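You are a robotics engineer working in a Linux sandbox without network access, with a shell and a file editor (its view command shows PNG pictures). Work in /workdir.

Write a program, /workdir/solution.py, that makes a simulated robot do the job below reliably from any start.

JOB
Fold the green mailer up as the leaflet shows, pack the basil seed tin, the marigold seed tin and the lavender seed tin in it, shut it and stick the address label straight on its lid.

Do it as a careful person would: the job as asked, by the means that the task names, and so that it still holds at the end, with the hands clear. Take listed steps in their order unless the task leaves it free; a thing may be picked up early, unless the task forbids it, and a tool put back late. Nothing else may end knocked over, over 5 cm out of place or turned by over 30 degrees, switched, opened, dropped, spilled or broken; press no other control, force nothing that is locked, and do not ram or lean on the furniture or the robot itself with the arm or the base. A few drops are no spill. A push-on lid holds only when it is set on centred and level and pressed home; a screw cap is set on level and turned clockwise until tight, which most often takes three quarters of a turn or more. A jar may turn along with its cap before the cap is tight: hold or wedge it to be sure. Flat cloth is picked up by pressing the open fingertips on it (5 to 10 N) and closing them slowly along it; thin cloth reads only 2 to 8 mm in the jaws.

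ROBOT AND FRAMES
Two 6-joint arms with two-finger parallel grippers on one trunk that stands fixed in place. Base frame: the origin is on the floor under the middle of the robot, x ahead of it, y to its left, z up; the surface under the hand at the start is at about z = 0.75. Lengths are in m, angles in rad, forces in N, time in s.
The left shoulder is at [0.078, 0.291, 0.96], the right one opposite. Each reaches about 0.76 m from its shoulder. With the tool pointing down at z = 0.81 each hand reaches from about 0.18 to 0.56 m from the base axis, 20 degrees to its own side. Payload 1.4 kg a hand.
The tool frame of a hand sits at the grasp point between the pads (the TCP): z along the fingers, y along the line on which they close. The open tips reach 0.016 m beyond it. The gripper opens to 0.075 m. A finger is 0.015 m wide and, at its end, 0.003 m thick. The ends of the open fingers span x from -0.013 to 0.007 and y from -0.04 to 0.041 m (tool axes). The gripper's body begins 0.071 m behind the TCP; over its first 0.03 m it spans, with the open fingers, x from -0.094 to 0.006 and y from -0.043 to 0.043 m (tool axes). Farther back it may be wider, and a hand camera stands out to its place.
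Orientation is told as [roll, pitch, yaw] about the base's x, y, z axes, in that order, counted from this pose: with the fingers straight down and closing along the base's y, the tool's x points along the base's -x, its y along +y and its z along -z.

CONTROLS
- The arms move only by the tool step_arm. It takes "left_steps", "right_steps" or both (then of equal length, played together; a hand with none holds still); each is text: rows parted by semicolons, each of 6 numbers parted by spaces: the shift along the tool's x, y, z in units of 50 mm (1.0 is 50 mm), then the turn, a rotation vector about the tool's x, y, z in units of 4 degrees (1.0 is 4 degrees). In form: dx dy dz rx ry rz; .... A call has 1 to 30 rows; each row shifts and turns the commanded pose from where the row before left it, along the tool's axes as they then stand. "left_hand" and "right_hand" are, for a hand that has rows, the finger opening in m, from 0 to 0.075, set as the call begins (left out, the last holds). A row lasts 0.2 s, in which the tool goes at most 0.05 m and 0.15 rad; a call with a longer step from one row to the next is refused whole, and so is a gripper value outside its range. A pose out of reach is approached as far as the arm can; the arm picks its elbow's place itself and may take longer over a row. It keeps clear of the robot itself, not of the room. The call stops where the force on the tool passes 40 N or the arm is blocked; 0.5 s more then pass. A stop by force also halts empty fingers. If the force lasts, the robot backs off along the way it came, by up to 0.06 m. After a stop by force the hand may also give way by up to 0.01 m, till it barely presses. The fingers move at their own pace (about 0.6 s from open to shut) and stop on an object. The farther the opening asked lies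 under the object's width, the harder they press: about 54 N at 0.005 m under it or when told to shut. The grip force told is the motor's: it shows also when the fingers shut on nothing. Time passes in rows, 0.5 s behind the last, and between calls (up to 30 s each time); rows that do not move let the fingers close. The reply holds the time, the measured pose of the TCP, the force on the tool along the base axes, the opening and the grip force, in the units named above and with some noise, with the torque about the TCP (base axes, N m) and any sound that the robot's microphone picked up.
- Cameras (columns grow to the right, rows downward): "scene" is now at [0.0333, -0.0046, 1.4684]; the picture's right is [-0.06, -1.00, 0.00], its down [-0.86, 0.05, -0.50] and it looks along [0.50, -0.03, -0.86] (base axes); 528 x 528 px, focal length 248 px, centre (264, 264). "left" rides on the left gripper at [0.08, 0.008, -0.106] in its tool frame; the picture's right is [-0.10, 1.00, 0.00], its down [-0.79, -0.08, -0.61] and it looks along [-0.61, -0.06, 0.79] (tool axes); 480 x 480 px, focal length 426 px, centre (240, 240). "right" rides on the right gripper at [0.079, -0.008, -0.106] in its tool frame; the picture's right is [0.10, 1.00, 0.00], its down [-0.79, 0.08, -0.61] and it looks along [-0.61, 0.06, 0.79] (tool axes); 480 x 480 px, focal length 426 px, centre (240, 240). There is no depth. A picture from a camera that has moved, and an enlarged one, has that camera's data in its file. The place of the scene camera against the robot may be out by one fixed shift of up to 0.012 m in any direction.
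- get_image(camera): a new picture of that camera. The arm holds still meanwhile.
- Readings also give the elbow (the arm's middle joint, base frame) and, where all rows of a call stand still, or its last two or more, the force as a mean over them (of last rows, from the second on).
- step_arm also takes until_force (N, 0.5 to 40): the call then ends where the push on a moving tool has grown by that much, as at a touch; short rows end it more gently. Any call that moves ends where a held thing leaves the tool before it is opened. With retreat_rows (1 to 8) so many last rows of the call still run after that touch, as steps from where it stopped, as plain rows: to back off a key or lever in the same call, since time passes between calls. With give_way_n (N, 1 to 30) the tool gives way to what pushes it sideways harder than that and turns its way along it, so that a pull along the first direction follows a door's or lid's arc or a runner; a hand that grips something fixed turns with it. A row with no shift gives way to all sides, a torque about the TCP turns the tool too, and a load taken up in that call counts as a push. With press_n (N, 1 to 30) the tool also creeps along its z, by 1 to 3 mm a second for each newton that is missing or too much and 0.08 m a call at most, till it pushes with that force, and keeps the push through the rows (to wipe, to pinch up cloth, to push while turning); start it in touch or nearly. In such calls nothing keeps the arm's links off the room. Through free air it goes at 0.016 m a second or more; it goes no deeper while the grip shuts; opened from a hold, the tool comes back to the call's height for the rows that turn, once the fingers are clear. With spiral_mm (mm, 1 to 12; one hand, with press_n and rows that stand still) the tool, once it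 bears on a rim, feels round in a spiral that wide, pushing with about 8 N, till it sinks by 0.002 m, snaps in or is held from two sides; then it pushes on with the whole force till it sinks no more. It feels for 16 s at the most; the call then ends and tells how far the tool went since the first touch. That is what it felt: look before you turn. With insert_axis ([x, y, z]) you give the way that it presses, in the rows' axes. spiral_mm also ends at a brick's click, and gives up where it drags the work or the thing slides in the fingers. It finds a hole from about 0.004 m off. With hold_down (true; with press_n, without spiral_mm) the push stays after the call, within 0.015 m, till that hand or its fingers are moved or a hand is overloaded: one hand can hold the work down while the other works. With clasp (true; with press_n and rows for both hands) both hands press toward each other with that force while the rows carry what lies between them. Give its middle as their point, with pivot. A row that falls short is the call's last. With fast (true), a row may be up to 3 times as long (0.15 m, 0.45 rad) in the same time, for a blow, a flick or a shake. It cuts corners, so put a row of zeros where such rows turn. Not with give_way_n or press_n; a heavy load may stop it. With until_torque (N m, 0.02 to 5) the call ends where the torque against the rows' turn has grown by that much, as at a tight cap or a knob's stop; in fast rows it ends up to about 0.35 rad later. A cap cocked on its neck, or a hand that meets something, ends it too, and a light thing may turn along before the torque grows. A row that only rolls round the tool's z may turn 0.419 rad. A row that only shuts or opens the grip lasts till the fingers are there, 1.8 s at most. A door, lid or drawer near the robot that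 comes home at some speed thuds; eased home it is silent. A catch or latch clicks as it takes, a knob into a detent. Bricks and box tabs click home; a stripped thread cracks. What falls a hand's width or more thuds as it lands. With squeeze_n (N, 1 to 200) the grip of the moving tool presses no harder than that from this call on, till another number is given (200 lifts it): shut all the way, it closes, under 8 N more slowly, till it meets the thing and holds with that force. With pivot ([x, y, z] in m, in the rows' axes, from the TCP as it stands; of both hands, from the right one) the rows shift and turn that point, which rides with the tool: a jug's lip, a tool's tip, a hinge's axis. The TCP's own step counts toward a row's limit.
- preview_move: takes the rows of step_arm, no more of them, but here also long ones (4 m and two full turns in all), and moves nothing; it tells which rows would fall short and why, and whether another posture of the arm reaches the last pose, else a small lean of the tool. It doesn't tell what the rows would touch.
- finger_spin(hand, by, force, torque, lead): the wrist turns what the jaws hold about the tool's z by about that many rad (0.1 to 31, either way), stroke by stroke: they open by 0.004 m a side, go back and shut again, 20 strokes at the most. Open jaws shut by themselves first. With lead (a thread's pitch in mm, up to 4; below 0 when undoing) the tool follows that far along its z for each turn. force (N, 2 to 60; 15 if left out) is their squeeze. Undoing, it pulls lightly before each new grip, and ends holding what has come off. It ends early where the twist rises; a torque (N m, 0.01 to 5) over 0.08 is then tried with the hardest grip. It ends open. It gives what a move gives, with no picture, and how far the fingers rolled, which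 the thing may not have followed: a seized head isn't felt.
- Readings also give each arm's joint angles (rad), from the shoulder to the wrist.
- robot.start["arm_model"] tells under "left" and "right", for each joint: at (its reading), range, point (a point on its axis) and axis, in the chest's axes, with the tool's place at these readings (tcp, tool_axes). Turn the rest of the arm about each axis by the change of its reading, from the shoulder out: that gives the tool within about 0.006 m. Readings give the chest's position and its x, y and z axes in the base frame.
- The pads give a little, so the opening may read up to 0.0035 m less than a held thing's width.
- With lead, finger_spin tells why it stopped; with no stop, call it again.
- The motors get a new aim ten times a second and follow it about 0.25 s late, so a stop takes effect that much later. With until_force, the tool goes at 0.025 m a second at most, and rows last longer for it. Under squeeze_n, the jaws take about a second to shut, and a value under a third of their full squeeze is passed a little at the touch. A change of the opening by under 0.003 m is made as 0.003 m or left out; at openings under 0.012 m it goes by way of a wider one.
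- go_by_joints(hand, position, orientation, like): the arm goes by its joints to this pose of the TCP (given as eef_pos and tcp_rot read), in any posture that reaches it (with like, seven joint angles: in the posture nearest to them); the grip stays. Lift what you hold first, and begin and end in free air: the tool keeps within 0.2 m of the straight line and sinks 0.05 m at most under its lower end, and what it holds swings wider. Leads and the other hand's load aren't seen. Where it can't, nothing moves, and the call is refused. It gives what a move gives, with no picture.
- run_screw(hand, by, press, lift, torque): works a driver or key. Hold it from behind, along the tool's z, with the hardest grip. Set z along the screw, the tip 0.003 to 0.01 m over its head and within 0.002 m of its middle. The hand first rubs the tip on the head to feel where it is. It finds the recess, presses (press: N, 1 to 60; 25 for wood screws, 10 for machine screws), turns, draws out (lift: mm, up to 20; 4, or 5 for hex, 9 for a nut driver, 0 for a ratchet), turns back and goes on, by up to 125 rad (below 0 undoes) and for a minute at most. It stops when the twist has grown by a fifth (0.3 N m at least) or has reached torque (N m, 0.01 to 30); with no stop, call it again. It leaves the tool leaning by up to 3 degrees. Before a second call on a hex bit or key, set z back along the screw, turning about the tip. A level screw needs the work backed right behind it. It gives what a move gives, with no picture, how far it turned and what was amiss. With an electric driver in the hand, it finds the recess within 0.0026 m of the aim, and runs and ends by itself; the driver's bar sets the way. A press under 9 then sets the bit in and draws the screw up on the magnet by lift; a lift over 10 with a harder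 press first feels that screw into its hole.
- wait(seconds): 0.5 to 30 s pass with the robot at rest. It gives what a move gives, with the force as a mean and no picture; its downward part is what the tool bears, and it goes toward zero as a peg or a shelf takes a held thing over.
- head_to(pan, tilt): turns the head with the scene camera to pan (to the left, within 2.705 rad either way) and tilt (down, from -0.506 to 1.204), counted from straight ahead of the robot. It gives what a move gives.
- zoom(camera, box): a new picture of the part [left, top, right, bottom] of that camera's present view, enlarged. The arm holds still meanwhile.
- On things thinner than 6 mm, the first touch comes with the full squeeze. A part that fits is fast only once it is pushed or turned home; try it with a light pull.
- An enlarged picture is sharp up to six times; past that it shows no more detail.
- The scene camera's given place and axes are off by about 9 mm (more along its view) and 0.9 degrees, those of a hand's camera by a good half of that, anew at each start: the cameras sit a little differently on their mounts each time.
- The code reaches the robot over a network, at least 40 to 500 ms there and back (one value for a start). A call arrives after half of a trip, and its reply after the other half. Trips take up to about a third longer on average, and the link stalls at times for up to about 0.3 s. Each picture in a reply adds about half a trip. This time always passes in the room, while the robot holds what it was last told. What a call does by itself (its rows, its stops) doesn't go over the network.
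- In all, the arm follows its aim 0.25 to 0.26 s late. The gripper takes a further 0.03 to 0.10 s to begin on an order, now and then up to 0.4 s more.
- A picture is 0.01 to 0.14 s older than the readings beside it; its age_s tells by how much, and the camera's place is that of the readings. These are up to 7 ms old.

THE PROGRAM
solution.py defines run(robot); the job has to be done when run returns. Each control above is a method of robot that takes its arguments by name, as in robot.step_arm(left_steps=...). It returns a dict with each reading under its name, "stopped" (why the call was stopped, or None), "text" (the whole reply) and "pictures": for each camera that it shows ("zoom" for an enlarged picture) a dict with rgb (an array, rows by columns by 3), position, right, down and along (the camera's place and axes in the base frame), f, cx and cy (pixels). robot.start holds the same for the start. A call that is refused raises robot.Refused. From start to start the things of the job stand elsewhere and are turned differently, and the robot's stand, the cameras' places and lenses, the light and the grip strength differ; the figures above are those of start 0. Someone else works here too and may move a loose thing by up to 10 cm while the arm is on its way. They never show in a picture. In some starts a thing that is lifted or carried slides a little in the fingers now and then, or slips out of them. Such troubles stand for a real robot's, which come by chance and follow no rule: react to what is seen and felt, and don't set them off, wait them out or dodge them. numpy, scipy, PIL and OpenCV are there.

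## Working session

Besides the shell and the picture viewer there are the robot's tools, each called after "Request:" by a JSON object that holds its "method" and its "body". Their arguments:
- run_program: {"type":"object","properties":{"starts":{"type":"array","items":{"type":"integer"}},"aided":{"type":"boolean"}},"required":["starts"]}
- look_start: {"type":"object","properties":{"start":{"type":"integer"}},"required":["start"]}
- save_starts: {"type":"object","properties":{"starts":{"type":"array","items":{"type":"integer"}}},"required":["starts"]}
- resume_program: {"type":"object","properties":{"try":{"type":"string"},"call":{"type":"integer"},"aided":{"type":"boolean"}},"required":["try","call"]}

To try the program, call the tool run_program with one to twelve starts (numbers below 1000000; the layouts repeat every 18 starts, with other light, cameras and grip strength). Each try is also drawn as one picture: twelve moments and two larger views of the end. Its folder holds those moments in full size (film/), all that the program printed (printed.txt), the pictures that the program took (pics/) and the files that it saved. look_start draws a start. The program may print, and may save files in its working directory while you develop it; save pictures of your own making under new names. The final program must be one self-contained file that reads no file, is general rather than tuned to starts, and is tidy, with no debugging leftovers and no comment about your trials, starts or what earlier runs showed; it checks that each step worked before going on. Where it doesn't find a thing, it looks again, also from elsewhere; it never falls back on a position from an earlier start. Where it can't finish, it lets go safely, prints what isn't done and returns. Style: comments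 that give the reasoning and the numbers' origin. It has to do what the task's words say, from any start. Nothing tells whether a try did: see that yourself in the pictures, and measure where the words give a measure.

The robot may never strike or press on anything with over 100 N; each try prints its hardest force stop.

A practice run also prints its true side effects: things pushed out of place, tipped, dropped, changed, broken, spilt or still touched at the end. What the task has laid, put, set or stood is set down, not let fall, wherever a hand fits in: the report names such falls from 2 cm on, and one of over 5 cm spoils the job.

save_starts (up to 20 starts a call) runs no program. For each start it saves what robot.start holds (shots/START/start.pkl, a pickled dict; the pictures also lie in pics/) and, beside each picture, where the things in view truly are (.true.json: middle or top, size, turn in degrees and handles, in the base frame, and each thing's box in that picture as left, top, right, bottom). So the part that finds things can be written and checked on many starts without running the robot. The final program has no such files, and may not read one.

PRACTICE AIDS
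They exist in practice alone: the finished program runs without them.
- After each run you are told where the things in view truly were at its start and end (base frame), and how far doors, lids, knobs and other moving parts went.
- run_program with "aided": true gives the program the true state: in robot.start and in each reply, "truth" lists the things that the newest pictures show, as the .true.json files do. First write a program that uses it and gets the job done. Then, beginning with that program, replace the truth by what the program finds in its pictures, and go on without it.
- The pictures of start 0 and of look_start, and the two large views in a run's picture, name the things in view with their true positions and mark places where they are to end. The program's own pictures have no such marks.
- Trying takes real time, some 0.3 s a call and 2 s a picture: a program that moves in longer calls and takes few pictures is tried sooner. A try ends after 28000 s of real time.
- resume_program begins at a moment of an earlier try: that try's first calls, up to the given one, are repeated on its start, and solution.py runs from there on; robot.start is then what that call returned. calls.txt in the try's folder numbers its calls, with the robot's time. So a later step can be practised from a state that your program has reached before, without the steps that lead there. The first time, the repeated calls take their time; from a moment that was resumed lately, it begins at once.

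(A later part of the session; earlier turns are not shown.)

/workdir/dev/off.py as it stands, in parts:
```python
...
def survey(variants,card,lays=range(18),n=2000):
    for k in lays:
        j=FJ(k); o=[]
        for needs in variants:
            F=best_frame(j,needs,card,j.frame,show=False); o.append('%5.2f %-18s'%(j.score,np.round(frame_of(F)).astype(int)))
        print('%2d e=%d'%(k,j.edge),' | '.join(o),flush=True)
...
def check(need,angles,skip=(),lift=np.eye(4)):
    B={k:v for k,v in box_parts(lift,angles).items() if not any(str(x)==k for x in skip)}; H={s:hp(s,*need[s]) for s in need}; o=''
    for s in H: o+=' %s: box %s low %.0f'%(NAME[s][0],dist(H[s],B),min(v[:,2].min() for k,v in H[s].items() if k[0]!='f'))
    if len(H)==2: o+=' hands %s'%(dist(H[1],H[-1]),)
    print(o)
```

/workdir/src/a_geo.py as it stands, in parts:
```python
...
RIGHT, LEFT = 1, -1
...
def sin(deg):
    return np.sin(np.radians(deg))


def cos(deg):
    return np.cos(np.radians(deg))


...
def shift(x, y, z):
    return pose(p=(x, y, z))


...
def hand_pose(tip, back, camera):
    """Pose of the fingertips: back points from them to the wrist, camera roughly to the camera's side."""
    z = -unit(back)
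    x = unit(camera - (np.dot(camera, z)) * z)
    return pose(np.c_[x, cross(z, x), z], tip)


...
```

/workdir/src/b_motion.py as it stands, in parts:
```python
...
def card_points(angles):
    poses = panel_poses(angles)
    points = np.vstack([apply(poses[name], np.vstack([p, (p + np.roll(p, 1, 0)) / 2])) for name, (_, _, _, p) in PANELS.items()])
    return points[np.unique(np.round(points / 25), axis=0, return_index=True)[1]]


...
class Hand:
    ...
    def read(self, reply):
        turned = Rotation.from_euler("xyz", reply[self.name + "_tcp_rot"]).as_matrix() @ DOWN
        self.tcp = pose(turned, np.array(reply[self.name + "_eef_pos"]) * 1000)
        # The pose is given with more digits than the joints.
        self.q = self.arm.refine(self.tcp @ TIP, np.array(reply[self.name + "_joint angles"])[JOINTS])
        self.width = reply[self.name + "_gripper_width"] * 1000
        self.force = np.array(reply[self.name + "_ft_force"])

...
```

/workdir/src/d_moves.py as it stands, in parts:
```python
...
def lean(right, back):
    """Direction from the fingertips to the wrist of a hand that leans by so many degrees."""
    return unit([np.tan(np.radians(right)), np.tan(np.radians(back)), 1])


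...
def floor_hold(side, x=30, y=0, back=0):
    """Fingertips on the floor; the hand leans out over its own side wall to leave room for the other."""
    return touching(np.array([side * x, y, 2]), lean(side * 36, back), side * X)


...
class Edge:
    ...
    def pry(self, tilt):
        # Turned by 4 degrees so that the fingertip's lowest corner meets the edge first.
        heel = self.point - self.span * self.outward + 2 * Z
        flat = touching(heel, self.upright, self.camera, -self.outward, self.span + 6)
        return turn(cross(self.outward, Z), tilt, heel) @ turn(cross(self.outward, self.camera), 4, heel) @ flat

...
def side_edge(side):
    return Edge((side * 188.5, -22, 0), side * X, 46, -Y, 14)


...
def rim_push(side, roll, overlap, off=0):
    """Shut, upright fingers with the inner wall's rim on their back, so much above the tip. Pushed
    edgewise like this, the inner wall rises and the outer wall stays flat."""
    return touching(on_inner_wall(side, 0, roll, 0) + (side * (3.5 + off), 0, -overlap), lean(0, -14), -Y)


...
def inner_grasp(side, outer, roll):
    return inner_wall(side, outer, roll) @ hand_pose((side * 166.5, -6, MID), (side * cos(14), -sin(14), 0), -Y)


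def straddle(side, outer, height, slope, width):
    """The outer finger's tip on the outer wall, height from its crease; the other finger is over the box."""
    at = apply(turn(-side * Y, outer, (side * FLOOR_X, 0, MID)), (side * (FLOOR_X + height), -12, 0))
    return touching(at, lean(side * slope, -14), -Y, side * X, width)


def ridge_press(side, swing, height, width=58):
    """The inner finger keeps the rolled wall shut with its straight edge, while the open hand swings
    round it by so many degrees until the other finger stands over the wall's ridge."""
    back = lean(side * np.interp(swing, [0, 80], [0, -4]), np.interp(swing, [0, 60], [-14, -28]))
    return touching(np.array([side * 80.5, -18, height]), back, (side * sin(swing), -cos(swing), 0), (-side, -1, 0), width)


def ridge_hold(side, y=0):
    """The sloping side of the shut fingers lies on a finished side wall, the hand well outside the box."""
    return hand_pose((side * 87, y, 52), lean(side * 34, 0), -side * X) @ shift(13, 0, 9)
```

```bash
cd /workdir && cat src/e_job.py
```

```text
# ---------------------------------------------------------------- the job

class Worker(Body):
    """Moves in the box frame. frame and angles are the mailer as it was last seen."""

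    def blocks(self):
        return self.room + mailer_blocks(self.frame, self.angles)

    def go(self, side, goal, width=None):
        self.travel(side, self.frame @ goal, self.blocks(), width)

    def to(self, side, *goals, **options):
        self.move({side: [self.frame @ goal for goal in goals]}, **options)

    def force_to(self, side, goals, limit, **options):
        self.follow({side: [self.frame @ goal for goal in goals]}, limit, **options)

    def at(self, side):
        return inverse(self.frame) @ self.hands[side].wanted

    def reach(self, side, goal):
        """Along the fingers to a pose close to something: the last of the way slowly."""
        self.to(side, goal @ back_off(12))
        self.settle(side, rounds=2)
        self.to(side, goal, step=4, keep=True)

    def lift_off(self, side, height=70):
        self.press(side, 0 * Z, rows=3)
        self.to(side, shift(0, 0, height) @ self.at(side))

    def park(self, *sides):
        for side in sides:
            self.travel(side, hand_pose((290, -side * 300, 960), lean(-17, 0), -X), self.blocks())

    def set_down(self, side, goal, width, force, above=65):
        """Puts the fingertips on the card and presses."""
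        self.go(side, shift(0, 0, above) @ goal, width)
        self.to(side, shift(0, 0, 7) @ goal)
        self.settle(side)
        self.to(side, goal, step=4, keep=True)
        self.press(side, -force * Z)

    def place_for(self, needs):
        """Brings the mailer to where both arms can do the next step."""
        for _ in range(6):
            placer = Placer({side: hand.arm for side, hand in self.hands.items()}, self.room[1:], self.edge)
            card, now = card_points(self.angles), place_of(self.frame)
            goal, rating = placer.best(now, needs, card)
            print('place', now.round(), '%.2f' % placer.rate(now, needs, card), goal.round(), '%.2f' % rating)  #D
            if placer.rate(now, needs, card) > max(.6 * rating, .15):
                return
            grips = wall_grips(self.angles["front"]) if self.angles["front"] > 60 else drag_grips()
            way, grip = placer.way(now, goal, grips, card)
            (self.carry if len(grip) == 1 else self.drag)(box_frame(*way.T), grip)
            self.look()
        raise Trouble("the mailer could not be brought within reach")

    def slide(self, frames, grip):
        self.follow({side: [frame @ tip for frame in frames[1:]] for side, (tip, _) in grip.items()}, 6, step=12, rows=5, free=Z)
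        for side in grip:
            self.settle(side, 6, within=2, free=Z)
        self.frame = frames[-1]
        log(self, 'slid', *grip)  #D

    def drag(self, frames, grip):
        for side, (tip, width) in grip.items():
            self.set_down(side, tip, width, 5, above=40)
        self.slide(frames, grip)
        for side in grip:
            self.lift_off(side, 40)
        self.park(*grip)

    def carry(self, frames, grip):
        (side, (tip, width)), = grip.items()
        self.go(side, tip @ back_off(50), width)
        self.to(side, tip)
        self.settle(side)
        self.grip(side, 0)
        log(self, 'pinched', side)  #D
        # Lifted a little, the blank slides on its far end and nothing digs in.
        self.slide(frames, {side: (shift(0, 0, 4) @ tip, 0)})
        self.to(side, tip, keep=True)
        self.grip(side, width)
        self.to(side, tip @ back_off(50))
        self.park(side)

    def pry(self, side, edge, tilt=28):
        """The finger with the greater load stays put, and that has to be the heel. If the jaws close
        too far, the way the hand was drawn tells which finger slid and so how to lean it next time."""
        hand, first = self.hands[side], 0
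        for _ in range(4):
            self.set_down(side, edge.pry(first), edge.span + 6, 25, above=30)
            before = hand.tip[:3, 3]
            self.grip(side, 0, squeeze=9)
            drawn = (hand.tip[:3, 3] - before) @ self.frame[:3, :3] @ edge.outward
            log(self, 'squeezed %.1f' % drawn, side)  #D
            if hand.width > edge.span - 12:
                self.to(side, *[edge.pry(first + a) for a in (1, 2, 3, 4, 5, 6, 8, tilt)], step=4, keep=True)
                self.call("wait", seconds=3)
            log(self, 'pried', side)  #D
            caught = hand.width > edge.span - 16
            self.grip(side, edge.span + 12)
            self.lift_off(side, 25)
            log(self, 'pry rest', side)  #D
            if caught:
                return
            first += 2 if drawn > 2 else -2
        raise Trouble("the edge of a flap could not be pried up")

    def get_under(self, side, edge, slope=30):
        """Feels for the table beside the pried edge, then slides a fingertip just above it under the edge."""
        self.to(side, edge.lift(-9, 25, slope), widths={side: edge.opening})
        self.to(side, edge.lift(-9, 6, slope))
        self.settle(side)
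        self.to(side, edge.lift(-9, -2, slope), step=4, keep=True)
        z = float(np.clip(-self.hands[side].lag[2], -1, 6))
        log(self, 'touch z=%.1f' % z, side)  #D
        self.to(side, edge.lift(-9, z, slope), keep=True)
        self.force_to(side, [edge.lift(4, z, slope)], 4, step=4, free=Z)
        self.settle(side, free=Z)
        log(self, 'under', side)  #D


class Job(Worker):
    def fold_front(self):
        edge = FRONT_EDGE
        poses = (edge.pry(28), 62), (edge.pry(0), 68), (edge.lift(-9, 0), 40), (front_arc(90), 40), (front_arc(145), 40)
        self.place_for([{RIGHT: (HOLD_FOR_FRONT, 20), LEFT: worker} for worker in poses])
        self.set_down(RIGHT, HOLD_FOR_FRONT, 20, 20)
        self.pry(LEFT, edge)
        self.get_under(LEFT, edge)
        self.force_to(LEFT, [front_arc(a) for a in np.linspace(10, 142, 27)], 12)
        self.settle(LEFT, 12)
        snap(self, 'set', LEFT, RIGHT)  #D
        self.call("wait", seconds=10)
        self.to(LEFT, *[front_arc(a) for a in range(130, 69, -10)])
        self.to(LEFT, shift(0, -10, 50) @ self.at(LEFT))
        self.lift_off(RIGHT)
        self.park(LEFT, RIGHT)
        self.look()

    def fold_back(self):
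        edge = TUCK_EDGE
        poses = (edge.pry(28), 62), (edge.pry(0), 68), (edge.lift(-9, 0, 35), 40), (lid_grasp(30, 22), 40), (lid_grasp(150, -82), 2)
        self.place_for([{LEFT: (HOLD_FOR_BACK, 0), RIGHT: worker} for worker in poses])
        save(self, 'sb')  #D
        self.set_down(LEFT, HOLD_FOR_BACK, 0, 18)
        self.pry(RIGHT, edge)
        self.get_under(RIGHT, edge, 35)

        def lifted(back, deep, width=40):
            rim = apply(panel_poses({"back": back, "lid": .72 * back, "tuck": 9})["tuck"], edge.point)
            tip = edge.lift(edge.point[1] - rim[1], rim[2], 35)
            return tip @ shift(0, np.sign(tip[1, 1]) * (40 - width) / 2, deep)

        self.force_to(RIGHT, [lifted(a, 8) for a in (3, 8, 14, 20, 26)], 4, step=12, rows=3)
        snap(self, 'lifted', RIGHT, LEFT, at=(0, 120, 60))  #D
        self.to(RIGHT, lifted(26, 58), step=8)
        self.settle(RIGHT)
        snap(self, 'deep', RIGHT, at=(0, 120, 60))  #D
        self.to(RIGHT, lifted(26, 58, 10), widths={RIGHT: 12}, step=6)
        self.grip(RIGHT, 0)
        snap(self, 'pinched', RIGHT, at=(0, 120, 60))  #D
        # Pulled straight, back wall and lid tell how far from the floor's crease the jaws hold.
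        x = self.at(RIGHT)[0, 3]
        self.force_to(RIGHT, [lid_grasp(60, 0, x)], 6, step=10)
        self.press(RIGHT, self.frame[:3, :3] @ (0, 3, 5))
        held = inverse(self.frame) @ self.hands[RIGHT].tip
        y = FLOOR_Y + np.hypot(held[1, 3] - FLOOR_Y, held[2, 3] - MID)
        print('felt', x, y, (inverse(self.frame @ panel_poses(true_state(self.robot)[1])['lid']) @ self.hands[RIGHT].tip)[:3, 3].round(1))  #D
        self.press(RIGHT, 0 * Z, rows=2)

        def holding(*keys):
            return [lid_grasp(back, lid, x, y) for back, lid in along(keys, 6)]

        keys = [(60, 0), (110, -48), (152, -83)]
        self.force_to(RIGHT, holding(*keys), 12, step=10)
        self.settle(RIGHT, 12)
        log(self, 'set', RIGHT, LEFT)  #D
        self.call("wait", seconds=10)
        self.to(RIGHT, *holding(keys[-1], (86, -38)))
        log(self, 'back', RIGHT)  #D
        self.grip(RIGHT, 40)
        self.to(RIGHT, self.at(RIGHT) @ back_off(75))
        self.angles.update(back=86, lid=-38)
        self.lift_off(LEFT)
        self.park(RIGHT, LEFT)
        self.look()

    def fold_ear(self, side, wall):
        def sweep(first, last):
            return [ear_push(side, wall, a, self.angles[wall]) for a in np.linspace(first, last, 2 + int(abs(last - first) / 10))]

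        holder, poses = floor_hold(-side), sweep(min(self.angles[wall + " ear", side], 60) - 21, 155)
        self.place_for([{-side: (holder, 30), side: (tip, 0)} for tip in (poses[0] @ back_off(65), *poses[::6], poses[-1])])
        self.set_down(-side, holder, 30, 12)
        self.go(side, poses[0] @ back_off(65), 0)
        self.reach(side, poses[0])
        log(self, 'behind', side)  #D
        self.force_to(side, poses[1:], 6, rows=3)
        self.settle(side, 6)
        log(self, 'ear', side)  #D
        self.call("wait", seconds=10)
        self.to(side, *[shift(0, 0, 13 - tip[2, 3]) @ tip for tip in sweep(145, 65)])
        self.to(side, self.at(side) @ back_off(55))
        self.angles[wall + " ear", side] = 88
        self.lift_off(-side)
        self.park(side, -side)
        self.look()

    def stand_wall(self, side, wall):
        now = self.angles[wall]
        self.go(side, ear_grasp(side, wall, now) @ back_off(45), 36)
        self.reach(side, ear_grasp(side, wall, now))
        self.grip(side, 0)
        self.force_to(side, [ear_grasp(side, wall, a) for a in np.linspace(now, 94, 5)], 6)
        self.settle(side, 6)
        log(self, 'stood', side)  #D
        self.grip(side, 30)
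        self.to(side, self.at(side) @ back_off(45))
        self.angles[wall] = 88
        log(self, 'left', side)  #D

    def side_needs(self, side):
        edge, holder = side_edge(side), (floor_hold(-side, back=8), 30)
        poses = [(edge.pry(28), 52), (edge.pry(0), 52), (rim_push(side, 9, 6, 9), 0), (inner_grasp(side, 60, 45), 0),
                 (straddle(side, 10, 44, 36, 74), 74), (straddle(side, 90, 18, 0, 7), 7)]
        return ([{-side: holder, side: worker} for worker in poses] +
                [{-side: (self.far_hold(-side), 0), side: (ridge_press(side, swing, 30), 58)} for swing in (0, 82)])

    def far_hold(self, side):
        return ridge_hold(side) if self.angles["outer", side] > 80 else floor_hold(side, 125)

    def crease_roll(self, side):
        self.pry(side, side_edge(side))
        beside = rim_push(side, 9, 6, 9)
        self.to(side, shift(0, 0, 25) @ beside, widths={side: 0})
        self.to(side, shift(0, 0, 6) @ beside)
        self.settle(side)
        self.to(side, shift(0, 0, -5) @ beside, step=4, keep=True)
        z = float(np.clip(-3 - self.hands[side].lag[2], -3, 3))
        log(self, 'touch z=%.1f' % z, side)  #D
        self.to(side, shift(0, 0, z) @ beside, keep=True)
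        self.force_to(side, [shift(0, 0, z) @ rim_push(side, 9, 6)], 4, step=4, free=Z)
        self.press(side, -4 * side * self.frame[:3, 0])
        self.force_to(side, [rim_push(side, roll, 6) for roll in range(15, 51, 7)], 8)
        log(self, 'r50', side)  #D
        self.force_to(side, [rim_push(side, roll, 6) for roll in range(57, 80, 7)], 8, pushes={side: 0 * Z})
        log(self, 'r78', side)  #D
        self.force_to(side, [rim_push(side, 80, 20, 2)], 8, step=5)
        self.force_to(side, [face_push(side, roll) for roll in (105, 116, 127, 138, 149, 160)], 8, rows=3)
        log(self, 'r160', side)  #D
        self.call("wait", seconds=10)
        self.to(side, *[face_push(side, roll) for roll in range(145, 69, -15)])
        self.to(side, self.at(side) @ back_off(45))
        self.angles["inner", side] = 87
        log(self, 'released', side)  #D

    def lift_outer_wall(self, side):
        self.go(side, inner_grasp(side, 0, 86) @ back_off(45), 36)
        self.reach(side, inner_grasp(side, 0, 86))
        self.grip(side, 0)
        self.force_to(side, [inner_grasp(side, *key) for key in along([(0, 86), (60, 45)], 7)], 6, rows=3)
        log(self, 'lifted', side)  #D
        self.call("wait", seconds=6)
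        self.to(side, *[inner_grasp(side, *key) for key in along([(60, 45), (28, 78)], 4)])
        self.grip(side, 30)
        self.to(side, self.at(side) @ back_off(40))
        self.angles.update({("outer", side): 32, ("inner", side): 78})
        log(self, 'let go', side)  #D

    def close_side(self, side):
        first = shift(side * 8, 0, 0) @ straddle(side, 18, 40, 36, 74)
        self.go(side, first @ back_off(60), 74)
        self.reach(side, first)
        self.force_to(side, [straddle(side, outer, 37, 36, 74) for outer in range(20, 91, 10)], 6, rows=3)
        log(self, 'upright', side)  #D
        for key in along([(37, 36, 74), (37, 36, 56), (35, 25, 42), (26, 16, 36), (24, 7, 24), (24, 0, 7)], 2):
            self.force_to(side, [straddle(side, 90, *key)], 8, step=4, rows=3, widths={side: key[2]})
        self.grip(side, 0)
        log(self, 'squeezed', side, -side)  #D
        self.angles.update({("outer", side): 90, ("top", side): 90, ("inner", side): 90})

    def press_home(self, side):
        self.press(side, -4 * Z)
        self.lift_off(-side, 75)
        self.set_down(-side, self.far_hold(-side), 0, 10, above=40)
        log(self, 'far hold', -side)  #D
        for width in (14, 28, 43, 58):
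            self.force_to(side, [ridge_press(side, 0, 34, width)], 5, step=4, rows=4, widths={side: width}, pushes={side: 0 * Z})
        log(self, 'opened', side)  #D
        self.force_to(side, [ridge_press(side, swing, 35) for swing in (20, 40, 60, 82)], 5, rows=3)
        outward = 3 * side * self.frame[:3, 0]
        self.press(side, outward)
        snap(self, 'swung', side, at=(side * 90, 0, 30), half=120)  #D
        self.click_home(side)

    def click_home(self, side):
        outward = 3 * side * self.frame[:3, 0]
        self.clicks = 0
        self.to(side, ridge_press(side, 82, 26), step=3, keep=True)
        for force in (12, 20, 26, 32):
            if self.clicks < 2:
                self.press(side, outward - force * Z)
                log(self, 'f%d' % force, side)  #D
        self.lift_off(side, 50)
        self.lift_off(-side, 50)
        self.park(side, -side)
        self.look()

    def fold_side(self, side):
        needs = self.side_needs(side)
        self.place_for(needs)
        self.set_down(-side, *needs[0][-side], 18)
        self.crease_roll(side)
        for wall in ("front", "back"):
            if self.angles[wall] < 84:
                self.stand_wall(side, wall)
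        self.lift_outer_wall(side)
        self.close_side(side)
        save(self, 'sq')  #D
        self.press_home(side)
```

```bash
cd /workdir && cat dev/aid.py dev/x0.py dev/y1.py dev/y2.py dev/off.py dev/mk.sh; cat dev/chk.py
```

```text
# ================= dev only: truth, snapshots, save/resume
import pickle,os,time
np.set_printoptions(suppress=True,linewidth=200)
CAL3={1:([7.4,.1,11.9,14.3,28.7,-34.7],[0,.5,-4.8,16.5,-2.4,0]),-1:([-20.1,34.1,-45.8,78.8,-6.5,-24.6],[0,-1,1.6,16.2,7.1,0])}
TN={'front wall':'front','back wall':'back','lid':'lid','tuck flap':'tuck'}
for _s in(1,-1):
    for _a,_b in(('front ear','front ear'),('back ear','back ear'),('outer wall','outer'),('wall top','top'),('inner wall','inner'),('lid wing','wing')): TN[NAME[_s]+' '+_a]=(_b,_s)
def short(k): return k if isinstance(k,str) else 'RL'[k[1]<0]+''.join(w[0] for w in k[0].split())
class Count:
    def __init__(s,rb,n): s.rb=rb; s.n=n; s.start=rb.start; s.truth={}; s.last=rb.start; s.note(rb.start)
    def note(s,r):
        s.last=r if 't' in r else s.last
        for t in r.get('truth',[]): s.truth[t['name']]=t
        for l in r.get('text','').split('\n'):
            if s.n and l.strip() and not l.startswith(('t:','left_','right_','chest','head pan','zoom','truth','left joints','right joints','stops so far')) and 'of its own' not in l and 'joints allow' not in l: print('   SAYS',s.n,l[:260])
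    def __getattr__(s,k):
        f=getattr(s.rb,k)
        def g(**kw):
            s.n+=1; r=f(**kw); s.note(r); return r
        return g
def dump(o):
    if isinstance(o,Count): return None
    if isinstance(o,dict): return {k:dump(v) for k,v in o.items()}
    if isinstance(o,list): return [dump(v) for v in o]
    if type(o).__name__ in globals() and hasattr(o,'__dict__'): return ('OBJ',type(o).__name__,dump(o.__dict__))
    return o
def undump(o,rb):
    if isinstance(o,dict): return {k:(rb if k=='robot' else undump(v,rb)) for k,v in o.items()}
    if isinstance(o,list): return [undump(v,rb) for v in o]
    if isinstance(o,tuple) and len(o)==3 and isinstance(o[0],str) and o[0]=='OBJ':
        c=globals()[o[1]]; x=c.__new__(c); x.__dict__.update(undump(o[2],rb)); return x
    return o
def save(job,name):
    pickle.dump((dump(job),job.robot.n,job.robot.truth),open(name+'.pkl','wb')); print('SAVED',name,'call',job.robot.n,'t=%.0f'%job.robot.last.get('t',0))
def load(robot,path):
    d,n,tr=pickle.load(open('/workdir/runs/'+path+'.pkl','rb')); rb=Count(robot,n); rb.truth={**tr,**rb.truth}; return undump(d,rb)
def true_state(rb):
    m=rb.truth['green mailer']
    return box_frame(m['centre'][0]*1000,m['centre'][1]*1000,m['yaw']+90),{TN[n[13:]]:t['now'] for n,t in rb.truth.items() if 'now' in t and n[13:] in TN}
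SHOTS=[]; LASTA={}
def shot(pic,tag):
    im=cv2.resize(pic['rgb'][...,::-1].copy(),(400,400),interpolation=cv2.INTER_AREA); cv2.putText(im,str(tag),(3,14),0,.5,(0,255,255),1); SHOTS.append(im)
    for p in range(0,len(SHOTS),12):
        S=SHOTS[p:p+12]; S=S+[S[0]*0]*(-len(S)%4)
        if p+12>=len(SHOTS): cv2.imwrite('m%d.png'%(p//12),np.vstack([np.hstack(S[i:i+4]) for i in range(0,len(S),4)]))
def log(job,tag,*sides):
    o='%s'%tag; Bi=inverse(job.frame); m=job.robot.truth['green mailer']
    for s in sides:
        h=job.hands[s]; o+=' %s p=%s lag=%s rot=%.0f F=%s w=%.1f'%(h.name[0].upper(),np.round(apply(Bi,h.tip[:3,3])).astype(int),np.round(Bi[:3,:3]@h.lag).astype(int),gap(h.tip,h.wanted)[1],np.round(Bi[:3,:3]@h.force).astype(int),h.width)
    print(o,'|',' '.join('%s=%.0f'%(short(k),v) for k,v in true_state(job.robot)[1].items() if abs(v-LASTA.get(k,0))>1.5 or (tag=='look' and abs(v)>1.5)),'| box',np.round(apply(Bi,np.array(m['centre'])*1000)).astype(int),'yaw %.0f tilt %s'%(m['yaw']+90,m['tilt'])); LASTA.update({k:v for k,v in true_state(job.robot)[1].items() if abs(v-LASTA.get(k,0))>1.5})
def snap(job,tag,*sides,at=(0,20,40),half=170):
    c=job.scene; d=apply(job.frame,at)/1000-c['position']; z=d@c['along']; u=c['cx']+c['f']*d@c['right']/z; v=c['cy']+c['f']*d@c['down']/z; w=max(44,half/1000*c['f']/z)
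    r=job.robot.zoom(camera='scene',box=[int(u-w),int(v-w),int(u+w),int(v+w)]); shot(r['pictures']['zoom'],tag); log(job,tag,*sides)
def handsnap(job,side,tag): shot(job.robot.get_image(camera=NAME[side])['pictures'][NAME[side]],tag)
def room_of(L):
    e=L['edge']; tx,ty=L['tray']; lx,ly=L['label']
    return [block((e+500,0,700),(1000,3000,100)),block((tx,ty,770),(176,176,42)),block((lx+24,ly,787),(145,120,76)),block((e+480,0,900),(140,1000,400)),block((-30,0,700),(90,90,1400)),block((50,0,825),(240,850,80))]
frame_of=place_of
def best_frame(j,needs,card,near,show=True):
    P=Placer({s:j.hands[s].arm for s in(1,-1)},j.room[1:],j.edge); p,j.score=P.best(place_of(near),needs,card)
    if show: print('   frame',np.round(p),'score %.2f'%j.score)
    return box_frame(*p)
def front_needs():
    e=FRONT_EDGE; H={RIGHT:(HOLD_FOR_FRONT,20)}
    return [{**H,LEFT:(T,w)} for T,w in((e.pry(26),62),(e.pry(0),68),(e.lift(-8,0),40),(front_arc(90),40),(front_arc(145),40))]
def back_needs():
    e=TUCK_EDGE; H={LEFT:(HOLD_FOR_BACK,0)}
    return [{**H,RIGHT:(T,w)} for T,w in((e.pry(28),62),(e.pry(0),68),(e.lift(-8,0,35),40),(lid_grasp(30,22),40),(lid_grasp(150,-82),2))]
def ear_needs(s):
    H={-s:(floor_hold(-s),40)}
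    return [{**H,s:(ear_push(s,e,a),0)} for e in(-1,1) for a in(-20,80,155)]
def side_needs(s):
    H={-s:(floor_hold(-s),40)}; e=side_edge(s)
    return [{**H,s:(T,w)} for T,w in((e.pry(26),62),(e.pry(0),68),(e.lift(-8,0),40),(e.lift(100,80),40),(roll_pose(s,135,62,60),60),(roll_pose(s,45,62,60),60),(roll_pose(s,78,12,10),10))]
class Exp(Job):
    def __init__(s,robot):
        Body.__init__(s,Count(robot,0)); s.scene={k:v for k,v in robot.start['pictures']['scene'].items() if k!='rgb'}
        for sd,h in s.hands.items(): h.arm.offset,h.arm.sag=[np.array(v)/1000 for v in CAL3[sd]]
        s.frame,s.angles=true_state(s.robot); s.edge=309
        s.room=room_of(dict(edge=309,tray=(514,238),label=(524,-420)))
    def look(s,tag='look',*sides,**kw):
        snap(s,tag,*sides,half=230,at=(0,50,40)); s.frame,s.angles=true_state(s.robot); s.angles={**{k:0 for k in PANELS},**s.angles}
def run(robot):
    j=load(robot,'055_start3/swung'); j.clicks=0
    j.click_home(RIGHT)
    print({k:v for k,v in j.robot.last.items() if not k.startswith(('left','right','truth','text','chest'))})
    save(j,'s4')
    j.fold_side(LEFT)
    save(j,'s5')
def run(robot):
    j=Exp(robot) if 'arm_model' in robot.start else None
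    print({k:v for k,v in robot.start.items() if k.startswith('left') or k=='text'})
    j=load(robot,'043_start3/s2')
    for h in j.hands.values(): h.read(robot.start); h.start_anew()
    j.look('stop',LEFT,RIGHT); print(j.hands[LEFT].tip.round(2), j.hands[LEFT].q)
    snap(j,'near',at=(-150,-70,20),half=150); handsnap(j,LEFT,'L')
# offline helpers: library + layouts
import pickle,json,itertools
exec(''.join(open('/workdir/'+f).read() for f in('src/a_geo.py','src/b_motion.py','src/d_moves.py','src/e_job.py','dev/x0.py')))
import sys; sys.path.insert(0,'/workdir/dev')
from chk import LAY,arm_parts,box_parts,env_parts,dist,draw,hand_parts,HN
_st=pickle.load(open('/workdir/shots/3/start.pkl','rb'))
ARMS={s:Arm(_st,s) for s in(1,-1)}
np.set_printoptions(precision=2,suppress=True,linewidth=200)
class FJ:
    def __init__(s,k):
        L=LAY[k]; s.room=room_of(L); s.edge=L['edge']; s.frame=box_frame(*L['box']); s.hands={sd:type('H',(),dict(arm=ARMS[sd])) for sd in(1,-1)}
def survey(variants,card,lays=range(18),n=2000):
    for k in lays:
        j=FJ(k); o=[]
        for needs in variants:
            F=best_frame(j,needs,card,j.frame,show=False); o.append('%5.2f %-18s'%(j.score,np.round(frame_of(F)).astype(int)))
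        print('%2d e=%d'%(k,j.edge),' | '.join(o),flush=True)
def hp(side,T,w): return {n:apply(T,v) for n,v in zip(HN,hand_parts(w,side))}
TABLE={'table':np.array([(x,y,z) for x in(-900,900) for y in(-900,900) for z in(-50,0)],float)}
def check(need,angles,skip=(),lift=np.eye(4)):
    B={k:v for k,v in box_parts(lift,angles).items() if not any(str(x)==k for x in skip)}; H={s:hp(s,*need[s]) for s in need}; o=''
    for s in H: o+=' %s: box %s low %.0f'%(NAME[s][0],dist(H[s],B),min(v[:,2].min() for k,v in H[s].items() if k[0]!='f'))
    if len(H)==2: o+=' hands %s'%(dist(H[1],H[-1]),)
    print(o)
#!/bin/bash
cd /workdir; cat src/a_geo.py src/b_motion.py src/d_moves.py src/e_job.py dev/aid.py dev/x0.py "$@" > solution.py; python3 -m py_compile solution.py
# offline geometry checks (dev only)
import sys,pickle,json; sys.path.insert(0,'/workdir/src')
from a_geo import *
_st=pickle.load(open('/workdir/shots/3/start.pkl','rb'))
ARMS={s:Arm(_st,s) for s in(1,-1)}
def boxv(x,y,z): return np.array([(a,b,c) for a in x for b in y for c in z],float)
def cyl(a,b,r,n=10):
    a,b=np.array(a,float),np.array(b,float); d=unit(b-a); u=unit(cross(d,[.3,.5,.8])); v=cross(d,u)
    t=np.arange(n)*2*np.pi/n; c=r*(np.outer(np.cos(t),u)+np.outer(np.sin(t),v)); return np.vstack([a+c,b+c])
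HN=['f-0','f-1','f-2','f+0','f+1','f+2','rail','body','motor','stalk','cam','j5','j4','link','fore','upper']
def hand_parts(w,side):
    o=[]; sg=-side
    for s in(-1,1):
        def sec(z,x0,t): return [(x,s*(w/2+y),z) for x in(6,x0) for y in(0,t)]
        o+=[np.array(sec(0,-5.5,2)+sec(-28,-30,6.5)),np.array(sec(-28,-30,6.5)+sec(-54,-52,16.7)),np.array(sec(-54,-52,16.7)+sec(-66,-95,22)+sec(-78,-95,27))]
    b=max(45,w/2+32)
    return o+[boxv((-95,6),(-b,b),(-78,-92)),boxv((-95,6),(-45,45),(-92,-107)),cyl((-44,0,-107),(-44,0,-160),29),boxv((-20,80),(sg*8-6,sg*8+6),(-130,-142)),boxv((72,100),(sg*8-14,sg*8+14),(-118,-152))]
def arm_parts(side,q,w,arm=None):
    T,P,A=(arm or ARMS[side]).chain(q); T=T@TIP
    o=[apply(T,v) for v in hand_parts(w,side)]
    c5=P[4]+A[4]*((P[5]-P[4])@A[4])
    o+=[cyl(c5-A[4]*30,c5+A[4]*70,32),cyl(P[3]-A[3]*36,P[3]+A[3]*36,34),cyl(P[3],P[4],30),cyl(P[2],P[3],38),cyl(P[1],P[2],38)]
    return dict(zip(HN,o))
def box_parts(B,ang):
    ps=panel_poses(ang); return {str(n):apply(B@ps[n],np.vstack([v[3]+Z,v[3]-Z])) for n,v in PANELS.items()}
def gjk(A,B):
    v=A.mean(0)-B.mean(0); lo=0
    for _ in range(80):
        w=A[np.argmin(A@v)]-B[np.argmax(B@v)]; n=np.linalg.norm(v)
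        if n<.05: break
        lo=max(lo,w@v/n)
        if n-lo<.3: break
        d=w-v; v=v+d*np.clip(-v@d/(d@d),0,1)
    return lo
def dist(P1,P2,cut=50):
    best=(cut,None,None); b2={j:(b.min(0),b.max(0)) for j,b in P2.items()}
    for i,a in P1.items():
        lo,hi=a.min(0),a.max(0)
        for j,b in P2.items():
            if np.linalg.norm(np.maximum(0,np.maximum(lo-b2[j][1],b2[j][0]-hi)))>=best[0]: continue
            d=gjk(a,b)
            if d<best[0]: best=(round(float(d),1),i,j)
    return best
# layouts: mailer x,y,yaw ; tray x,y ; label x,y
LAY={}
TR={0:(450,290),2:(450,290),4:(390,130),5:(450,150),6:(510,335),8:(565,330),12:(495,195),14:(395,190),15:(395,190)}
LB={6:(524,-320),8:(574,-320)}
for s in range(18):
    d={}
    for c in('scene','left','right'):
        for t in json.load(open(f'/workdir/shots/{s}/pics/000_{c}.true.json'))['things']: d[t['name']]=t
    m=d['green mailer']; g=lambda n:tuple(np.array(d[n]['centre'][:2])*1000)
    LAY[s]=dict(box=(*g('green mailer'),m['yaw']+90),tray=g('seed tin tray') if 'seed tin tray' in d else TR[s],label=g('address label') if 'address label' in d else LB[s])
    LAY[s]['edge']=LAY[s]['label'][0]-215
def env_parts(L):
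    tx,ty=L['tray']; lx,ly=L['label']; e=L['edge']
    return dict(table=boxv((e,1200),(-1200,1200),(720,750)),tray=boxv((tx-88,tx+88),(ty-88,ty+88),(750,791)),feeder=boxv((lx-23,lx+95),(ly-60,ly+60),(750,825)),label=boxv((lx-48,lx),(ly-30,ly+30),(822,826)),
        leaflet=np.vstack([boxv((e+415,e+418),(ly+130,ly+570),(750,751)),boxv((e+500,e+503),(ly+130,ly+570),(1040,1041))]),pole=cyl((0,0,0),(0,0,1400),42))
def draw(groups,ctr,views=('top','front','right'),S=1.0,N=500,B=None):
    ims=[]; R=np.eye(3) if B is None else B[:3,:3]@turn(Z,90)[:3,:3]
    for v in views:
        M=np.array({'top':([0,-1,0],[-1,0,0],[0,0,1]),'front':([0,-1,0],[0,0,-1],[-1,0,0]),'right':([1,0,0],[0,0,-1],[0,-1,0])}[v],float)@R.T
        im=np.full((N,N,3),255,np.uint8); parts=[(p,c) for g,c in groups for p in g.values()]
        for p,col in sorted(parts,key=lambda a:(a[0]@M[2]).mean()):
            uv=((p-ctr)@M[:2].T*S+N/2).astype(np.int32); hl=cv2.convexHull(uv); ov=im.copy(); cv2.fillPoly(ov,[hl],col); im=cv2.addWeighted(ov,.5,im,.5,0); cv2.polylines(im,[hl],True,(0,0,0))
        ims.append(im)
    return np.hstack(ims)
if __name__=='__main__':
    a=ARMS[1]; rng=np.random.default_rng(0); e=0
    for i in range(200):
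        q=rng.uniform([-1,0,.6,-1,.5,-2],[1,1.2,2.5,1.4,2.6,2]); q2,room=a.closed_form(a.chain(q)[0]@TIP)
        if room>0: e=max(e,np.abs(q-q2).max())
    print(e,a.wrist,a.upper,a.fore,a.knuckle,a.foot,a.shoulder)
    import time; t=time.time(); [a.closed_form(a.tool) for i in range(1000)]; print(time.time()-t); T=a.tip(q*0+[0,.5,1.5,1,1.5,0]); t=time.time(); [a.solve(T) for i in range(100)]; print(time.time()-t)
    for s in LAY: print(s,{k:np.round(v).tolist() for k,v in LAY[s].items()})
```

```bash
cd /workdir && cat > /tmp/t1.py <<'E'
exec(open('/workdir/dev/off.py').read())
def needs(side,far):
    edge, holder = side_edge(side), (floor_hold(-side, back=8), 30)
    poses = [(edge.pry(28), 52), (edge.pry(0), 52), (rim_push(side, 9, 6, 9), 0), (inner_grasp(side, 60, 45), 0),
             (straddle(side, 10, 44, 36, 74), 74), (straddle(side, 90, 18, 0, 7), 7)]
    return ([{-side: holder, side: worker} for worker in poses] +
            [{-side: (far, 0), side: (ridge_press(side, swing, 30), 58)} for swing in (0, 82)])
def rh(side,az,y=0,back=0): return hand_pose((side * 87, y, 52), lean(side * 34, back), (-side*cos(az),-sin(az),0)) @ shift(13, 0, 9)
A={'front':88,'back':86,'lid':-40}
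for s in(1,-1):
    A[('front ear',s)]=88;A[('back ear',s)]=88
AR={**A,('outer',1):90,('top',1):90,('inner',1):90}
survey([needs(LEFT,rh(RIGHT,az)) for az in(20,35,50)],card_points(AR),lays=[0,3,4,8,9,12])
AL={**A,('outer',-1):90,('top',-1):90,('inner',-1):90}
survey([needs(RIGHT,rh(LEFT,az)) for az in(0,20,35,50)],card_points(AL),lays=[0,3,4,8,9,12])
for az in(0,20,35,50): check({RIGHT:(rh(RIGHT,az),0)},AR,skip=[('top',1),('outer',1),('inner',1)]); check({RIGHT:(rh(RIGHT,az),0)},AR)
E
time python3 /tmp/t1.py
```

```text
 0 e=260  0.86 [448 -76 -26]      |  1.00 [396 -71 -18]      |  1.00 [396 -71 -18]     
 3 e=309  0.80 [439 -82 -26]      |  1.00 [439 -92 -14]      |  1.00 [439 -92 -14]     
 4 e=209  0.47 [ 357 -166  -32]   |  0.83 [ 321 -183  -26]   |  0.85 [ 321 -183  -28]  
 8 e=359  0.46 [479  -2 -10]      |  1.00 [469  -2  -4]      |  1.00 [471  -2  -4]     
 9 e=158  0.45 [366 -92 -26]      |  1.00 [ 334 -103  -22]   |  1.00 [ 332 -103  -22]  
12 e=309  0.84 [ 405 -118  -32]   |  1.00 [ 397 -119  -30]   |  1.00 [ 397 -119  -30]  
 0 e=260  1.00 [402 -71 -18]      |  1.00 [402 -71 -18]      |  1.00 [402 -71 -18]      |  1.00 [402 -71 -18]     
 3 e=309  1.00 [453 -65 -12]      |  1.00 [463 -71  -2]      |  1.00 [459 -71  -4]      |  1.00 [459 -71  -4]     
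 4 e=209  0.60 [ 393 -156  -18]   |  1.00 [ 385 -183  -10]   |  1.00 [ 379 -198   -8]   |  1.00 [ 379 -198   -8]  
 8 e=359  1.00 [471  -1  -4]      |  1.00 [469   9  16]      |  1.00 [469   4  18]      |  1.00 [469   4  18]     
 9 e=158  0.72 [384 -77 -12]      |  1.00 [362 -97  -2]      |  1.00 [338 -92  10]      |  1.00 [ 318 -102   18]  
12 e=309  1.00 [ 409 -108  -20]   |  1.00 [ 405 -123  -18]   |  1.00 [ 405 -123  -18]   |  1.00 [ 405 -123  -18]  
 r: box (13.7, 'f+0', "('back ear', 1)") low 63
 r: box (0.0, 'f-0', "('outer', 1)") low 63
 r: box (12.9, 'f-0', "('front ear', 1)") low 57
 r: box (0.0, 'f-0', "('outer', 1)") low 57
 r: box (11.3, 'f-0', "('front ear', 1)") low 58
 r: box (0.0, 'f-0', "('outer', 1)") low 58
 r: box (9.5, 'f-0', "('front ear', 1)") low 62
 r: box (0.0, 'f-0', "('outer', 1)") low 62
real	0m32.602s
user	0m32.446s
sys	0m0.352s
```

```bash
cd /workdir && python3 - <<'E'
s=open('src/d_moves.py').read()
s=s.replace("lean(side * 34, 0), -side * X) @ shift(13, 0, 9)","lean(side * 34, 0), (-side * cos(35), -sin(35), 0)) @ shift(13, 0, 9)")
open('src/d_moves.py','w').write(s)
E
dev/mk.sh dev/y1.py
```

```text
(no output)
```

Request:
{"method": "resume_program", "body": {"try": "055", "call": 475, "aided": true}}

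```text
refused: try: one of 044_start3, 045_start3, 046_start3, 047_start3, 048_start3, 049_start3, 050_start3, 051_start3, 052_start3, 053_start3, 054_start3, 055_start3
```

Request:
{"method": "resume_program", "body": {"try": "055_start3", "call": 475, "aided": true}}

```text
start 3: the program ran to its end; ended at 1075 s after 137 calls; force stops 0; side effects: none; picture: runs/056_start3/film.png
truly, at the start (base frame, m): green mailer middle [0.461, -0.066, 0.751], turned -93.0 degrees; basil seed tin middle [0.474, 0.274, 0.782], turned -87.0 degrees; green mailer inside top [0.465, -0.066, 0.752], turned -93.0 degrees; marigold seed tin middle [0.478, 0.198, 0.782], turned -87.0 degrees; lavender seed tin middle [0.55, 0.278, 0.782], turned -87.0 degrees; address label middle [0.524, -0.42, 0.825], turned -90.0 degrees; label feeder middle [0.56, -0.42, 0.787], turned -90.0 degrees; green mailer right inner wall middle [0.453, -0.231, 0.751], turned to 0.0 degrees (shut 90.0, open 0.0); green mailer right front ear middle [0.379, -0.168, 0.751], turned to -0.0 degrees (shut 90.0, open 0.0); green mailer right wall top middle [0.454, -0.204, 0.751], turned to 0.0 degrees (shut 90.0, open 0.0); seed tin tray middle [0.514, 0.238, 0.765], turned -87.0 degrees; green mailer right outer wall middle [0.455, -0.177, 0.751], turned to -0.0 degrees (shut 90.0, open 0.0); tomato seed tin middle [0.554, 0.202, 0.782], turned -87.0 degrees; green mailer right back ear middle [0.532, -0.176, 0.751], turned to 0.0 degrees (shut 90.0, open 0.0)
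truly, at the end (base frame, m): green mailer middle [0.393, -0.084, 0.751], turned -108.0 degrees; basil seed tin middle [0.474, 0.274, 0.782], turned -87.0 degrees; green mailer inside top [0.396, -0.086, 0.752], turned -108.0 degrees; marigold seed tin middle [0.478, 0.198, 0.782], turned -87.0 degrees; lavender seed tin middle [0.55, 0.278, 0.782], turned -87.0 degrees; address label middle [0.524, -0.42, 0.825], turned -90.0 degrees; green mailer right wall top middle [0.367, -0.164, 0.801], turned to 88.2 degrees (shut 90.0, open 0.0); green mailer right lid wing middle [0.454, -0.205, 0.839], turned to 0.7 degrees (shut 90.0, open 0.0); green mailer right front ear middle [0.337, -0.154, 0.776], turned to 89.4 degrees (shut 90.0, open 0.0); green mailer right outer wall middle [0.366, -0.166, 0.776], turned to 89.5 degrees (shut 90.0, open 0.0); green mailer right inner wall middle [0.368, -0.162, 0.777], turned to 92.3 degrees (shut 90.0, open 0.0); green mailer lid middle [0.482, -0.113, 0.837], turned to -43.3 degrees (shut 90.0, open 0.0); green mailer front wall middle [0.341, -0.068, 0.776], turned to 87.2 degrees (shut 90.0, open 0.0); seed tin tray middle [0.514, 0.238, 0.765], turned -87.0 degrees; green mailer tuck flap middle [0.531, -0.129, 0.89], turned to 4.9 degrees (shut 90.0, open 0.0); green mailer back wall middle [0.445, -0.101, 0.776], turned to 87.2 degrees (shut 90.0, open 0.0)
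truly, parts that move: green mailer right inner wall turns from 90 (shut) to 0 (open) degrees: 0 at the start, 0 to 130.7 on the way, 92.3 at the end; green mailer right front ear turns from 90 (shut) to 0 (open) degrees: -0 at the start, -0 to 90.1 on the way, 89.4 at the end; green mailer right wall top turns from 90 (shut) to 0 (open) degrees: 0 at the start, 0 to 88.3 on the way, 88.2 at the end; green mailer right outer wall turns from 90 (shut) to 0 (open) degrees: -0 at the start, -0 to 90.6 on the way, 89.5 at the end; green mailer right back ear turns from 90 (shut) to 0 (open) degrees: 0 at the start, 0 to 0 on the way, 0 at the end; green mailer left back ear turns from 90 (shut) to 0 (open) degrees: 97.7 at the start, 88.5 to 118.1 on the way, 97.8 at the end; green mailer left front ear turns from 90 (shut) to 0 (open) degrees: 88.4 at the start, -6.6 to 90 on the way, 17.3 at the end; green mailer back wall turns from 90 (shut) to 0 (open) degrees: 83.2 at the start, 83.1 to 87.2 on the way, 87.2 at the end
 Ri=92 Rfe=90 Rt=87 Ro=89 Rbe=90 Lfe=88 Lbe=98 front=89 back=87 lid=-43 tuck=5 | box [-3  1  1] yaw -18 tilt 0
place [393. -85. -18.] 0.95 [395 -87 -18] 1.00
squeezed 0.2 L p=[-168  -27   -7] lag=[-1  8 10] rot=3 F=[ 0  0 27] w=50.8 |  | box [0 0 1] yaw -18 tilt 0
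pried L p=[-158  -22    9] lag=[-7  4  6] rot=4 F=[ 0  0 28] w=48.2 | Li=27 | box [0 0 1] yaw -18 tilt 0
pry rest L p=[-165  -22   36] lag=[-1  3  4] rot=0 F=[0 0 0] w=58.0 | Li=10 | box [0 0 1] yaw -18 tilt 0
touch z=2.1 L p=[-200   -6    3] lag=[-1  0 -5] rot=0 F=[ 0 -2  6] w=0.0 |  | box [0 0 1] yaw -18 tilt 0
r50 L p=[-175   -5   35] lag=[-1 -2 -2] rot=1 F=[-4 -1  1] w=0.0 | Li=34 Lt=13 | box [0 0 1] yaw -18 tilt 0
r78 L p=[-165   -7   45] lag=[10  0 -1] rot=2 F=[-3 -2  3] w=0.0 | Li=47 | box [0 0 1] yaw -18 tilt 0
r160 L p=[-111   -7   16] lag=[-5  0 -3] rot=1 F=[-1  0  0] w=0.0 | Li=58 Lt=10 | box [0 0 1] yaw -18 tilt 0
released L p=[-172  -18   64] lag=[-1  1  4] rot=0 F=[ 1  1 -1] w=0.0 | Li=44 Lt=9 | box [0 0 1] yaw -18 tilt 0
lifted L p=[-105   -7   73] lag=[-1  1  0] rot=0 F=[-2 -3  0] w=0.0 |  | box [0 0 1] yaw -18 tilt 0
let go L p=[-117  -18   84] lag=[0 2 5] rot=1 F=[ 1  2 -1] w=29.9 |  | box [0 0 1] yaw -18 tilt 0
upright L p=[-58  -7  60] lag=[1 0 1] rot=0 F=[-1  1 -1] w=73.8 |  | box [0 0 1] yaw -18 tilt 0
squeezed L p=[-83  -8  27] lag=[ 0  1 -1] rot=0 F=[-2 -3  0] w=1.1 R p=[27 -2  2] lag=[-2  2  3] rot=1 F=[ 1 -1 22] w=29.9 | Lbe=88 | box [0 0 1] yaw -18 tilt 0
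SAVED sq call 574 t=1014
   SAYS 577 right hand out of reach, approached as far as the arm can: row 7 (row 7: the arm would meet the other arm; short by 0.006 m and 0.0 rad)
far hold R p=[74 -8 47] lag=[0 0 3] rot=0 F=[-1  0 14] w=0.0 |  | box [0 0 1] yaw -18 tilt 0
opened L p=[-110  -13   36] lag=[ 0  1 -1] rot=0 F=[ 2  3 -1] w=58.0 |  | box [0 0 1] yaw -18 tilt 0
swung L p=[-97   5  48] lag=[19  2  1] rot=4 F=[ 0 -2  1] w=58.0 | Lfe=57 | box [0 0 1] yaw -18 tilt 0
f12 L p=[-101   -7   24] lag=[22 15 15] rot=6 F=[ 2  3 13] w=57.2 | Lfe=-4 front=84 | box [0 0 1] yaw -18 tilt 0
f20 L p=[-100  -11   19] lag=[22 19 20] rot=6 F=[ 2  5 22] w=56.9 |  | box [0 0 1] yaw -18 tilt 0
f26 L p=[-100  -14   12] lag=[22 22 28] rot=7 F=[ 3  8 27] w=56.2 | Lfe=-5 | box [0 0 1] yaw -18 tilt 0
f32 L p=[-98 -16   8] lag=[19 24 31] rot=7 F=[ 3  8 33] w=56.2 |  | box [0 0 1] yaw -18 tilt 0
look | Ri=92 Rfe=89 Rt=88 Ro=90 Rbe=90 Lfe=17 Li=44 Lt=8 Lbe=98 front=87 back=87 lid=-43 tuck=5 | box [-1  0  1] yaw -18 tilt 0
SAVED s5 call 612 t=1075
```

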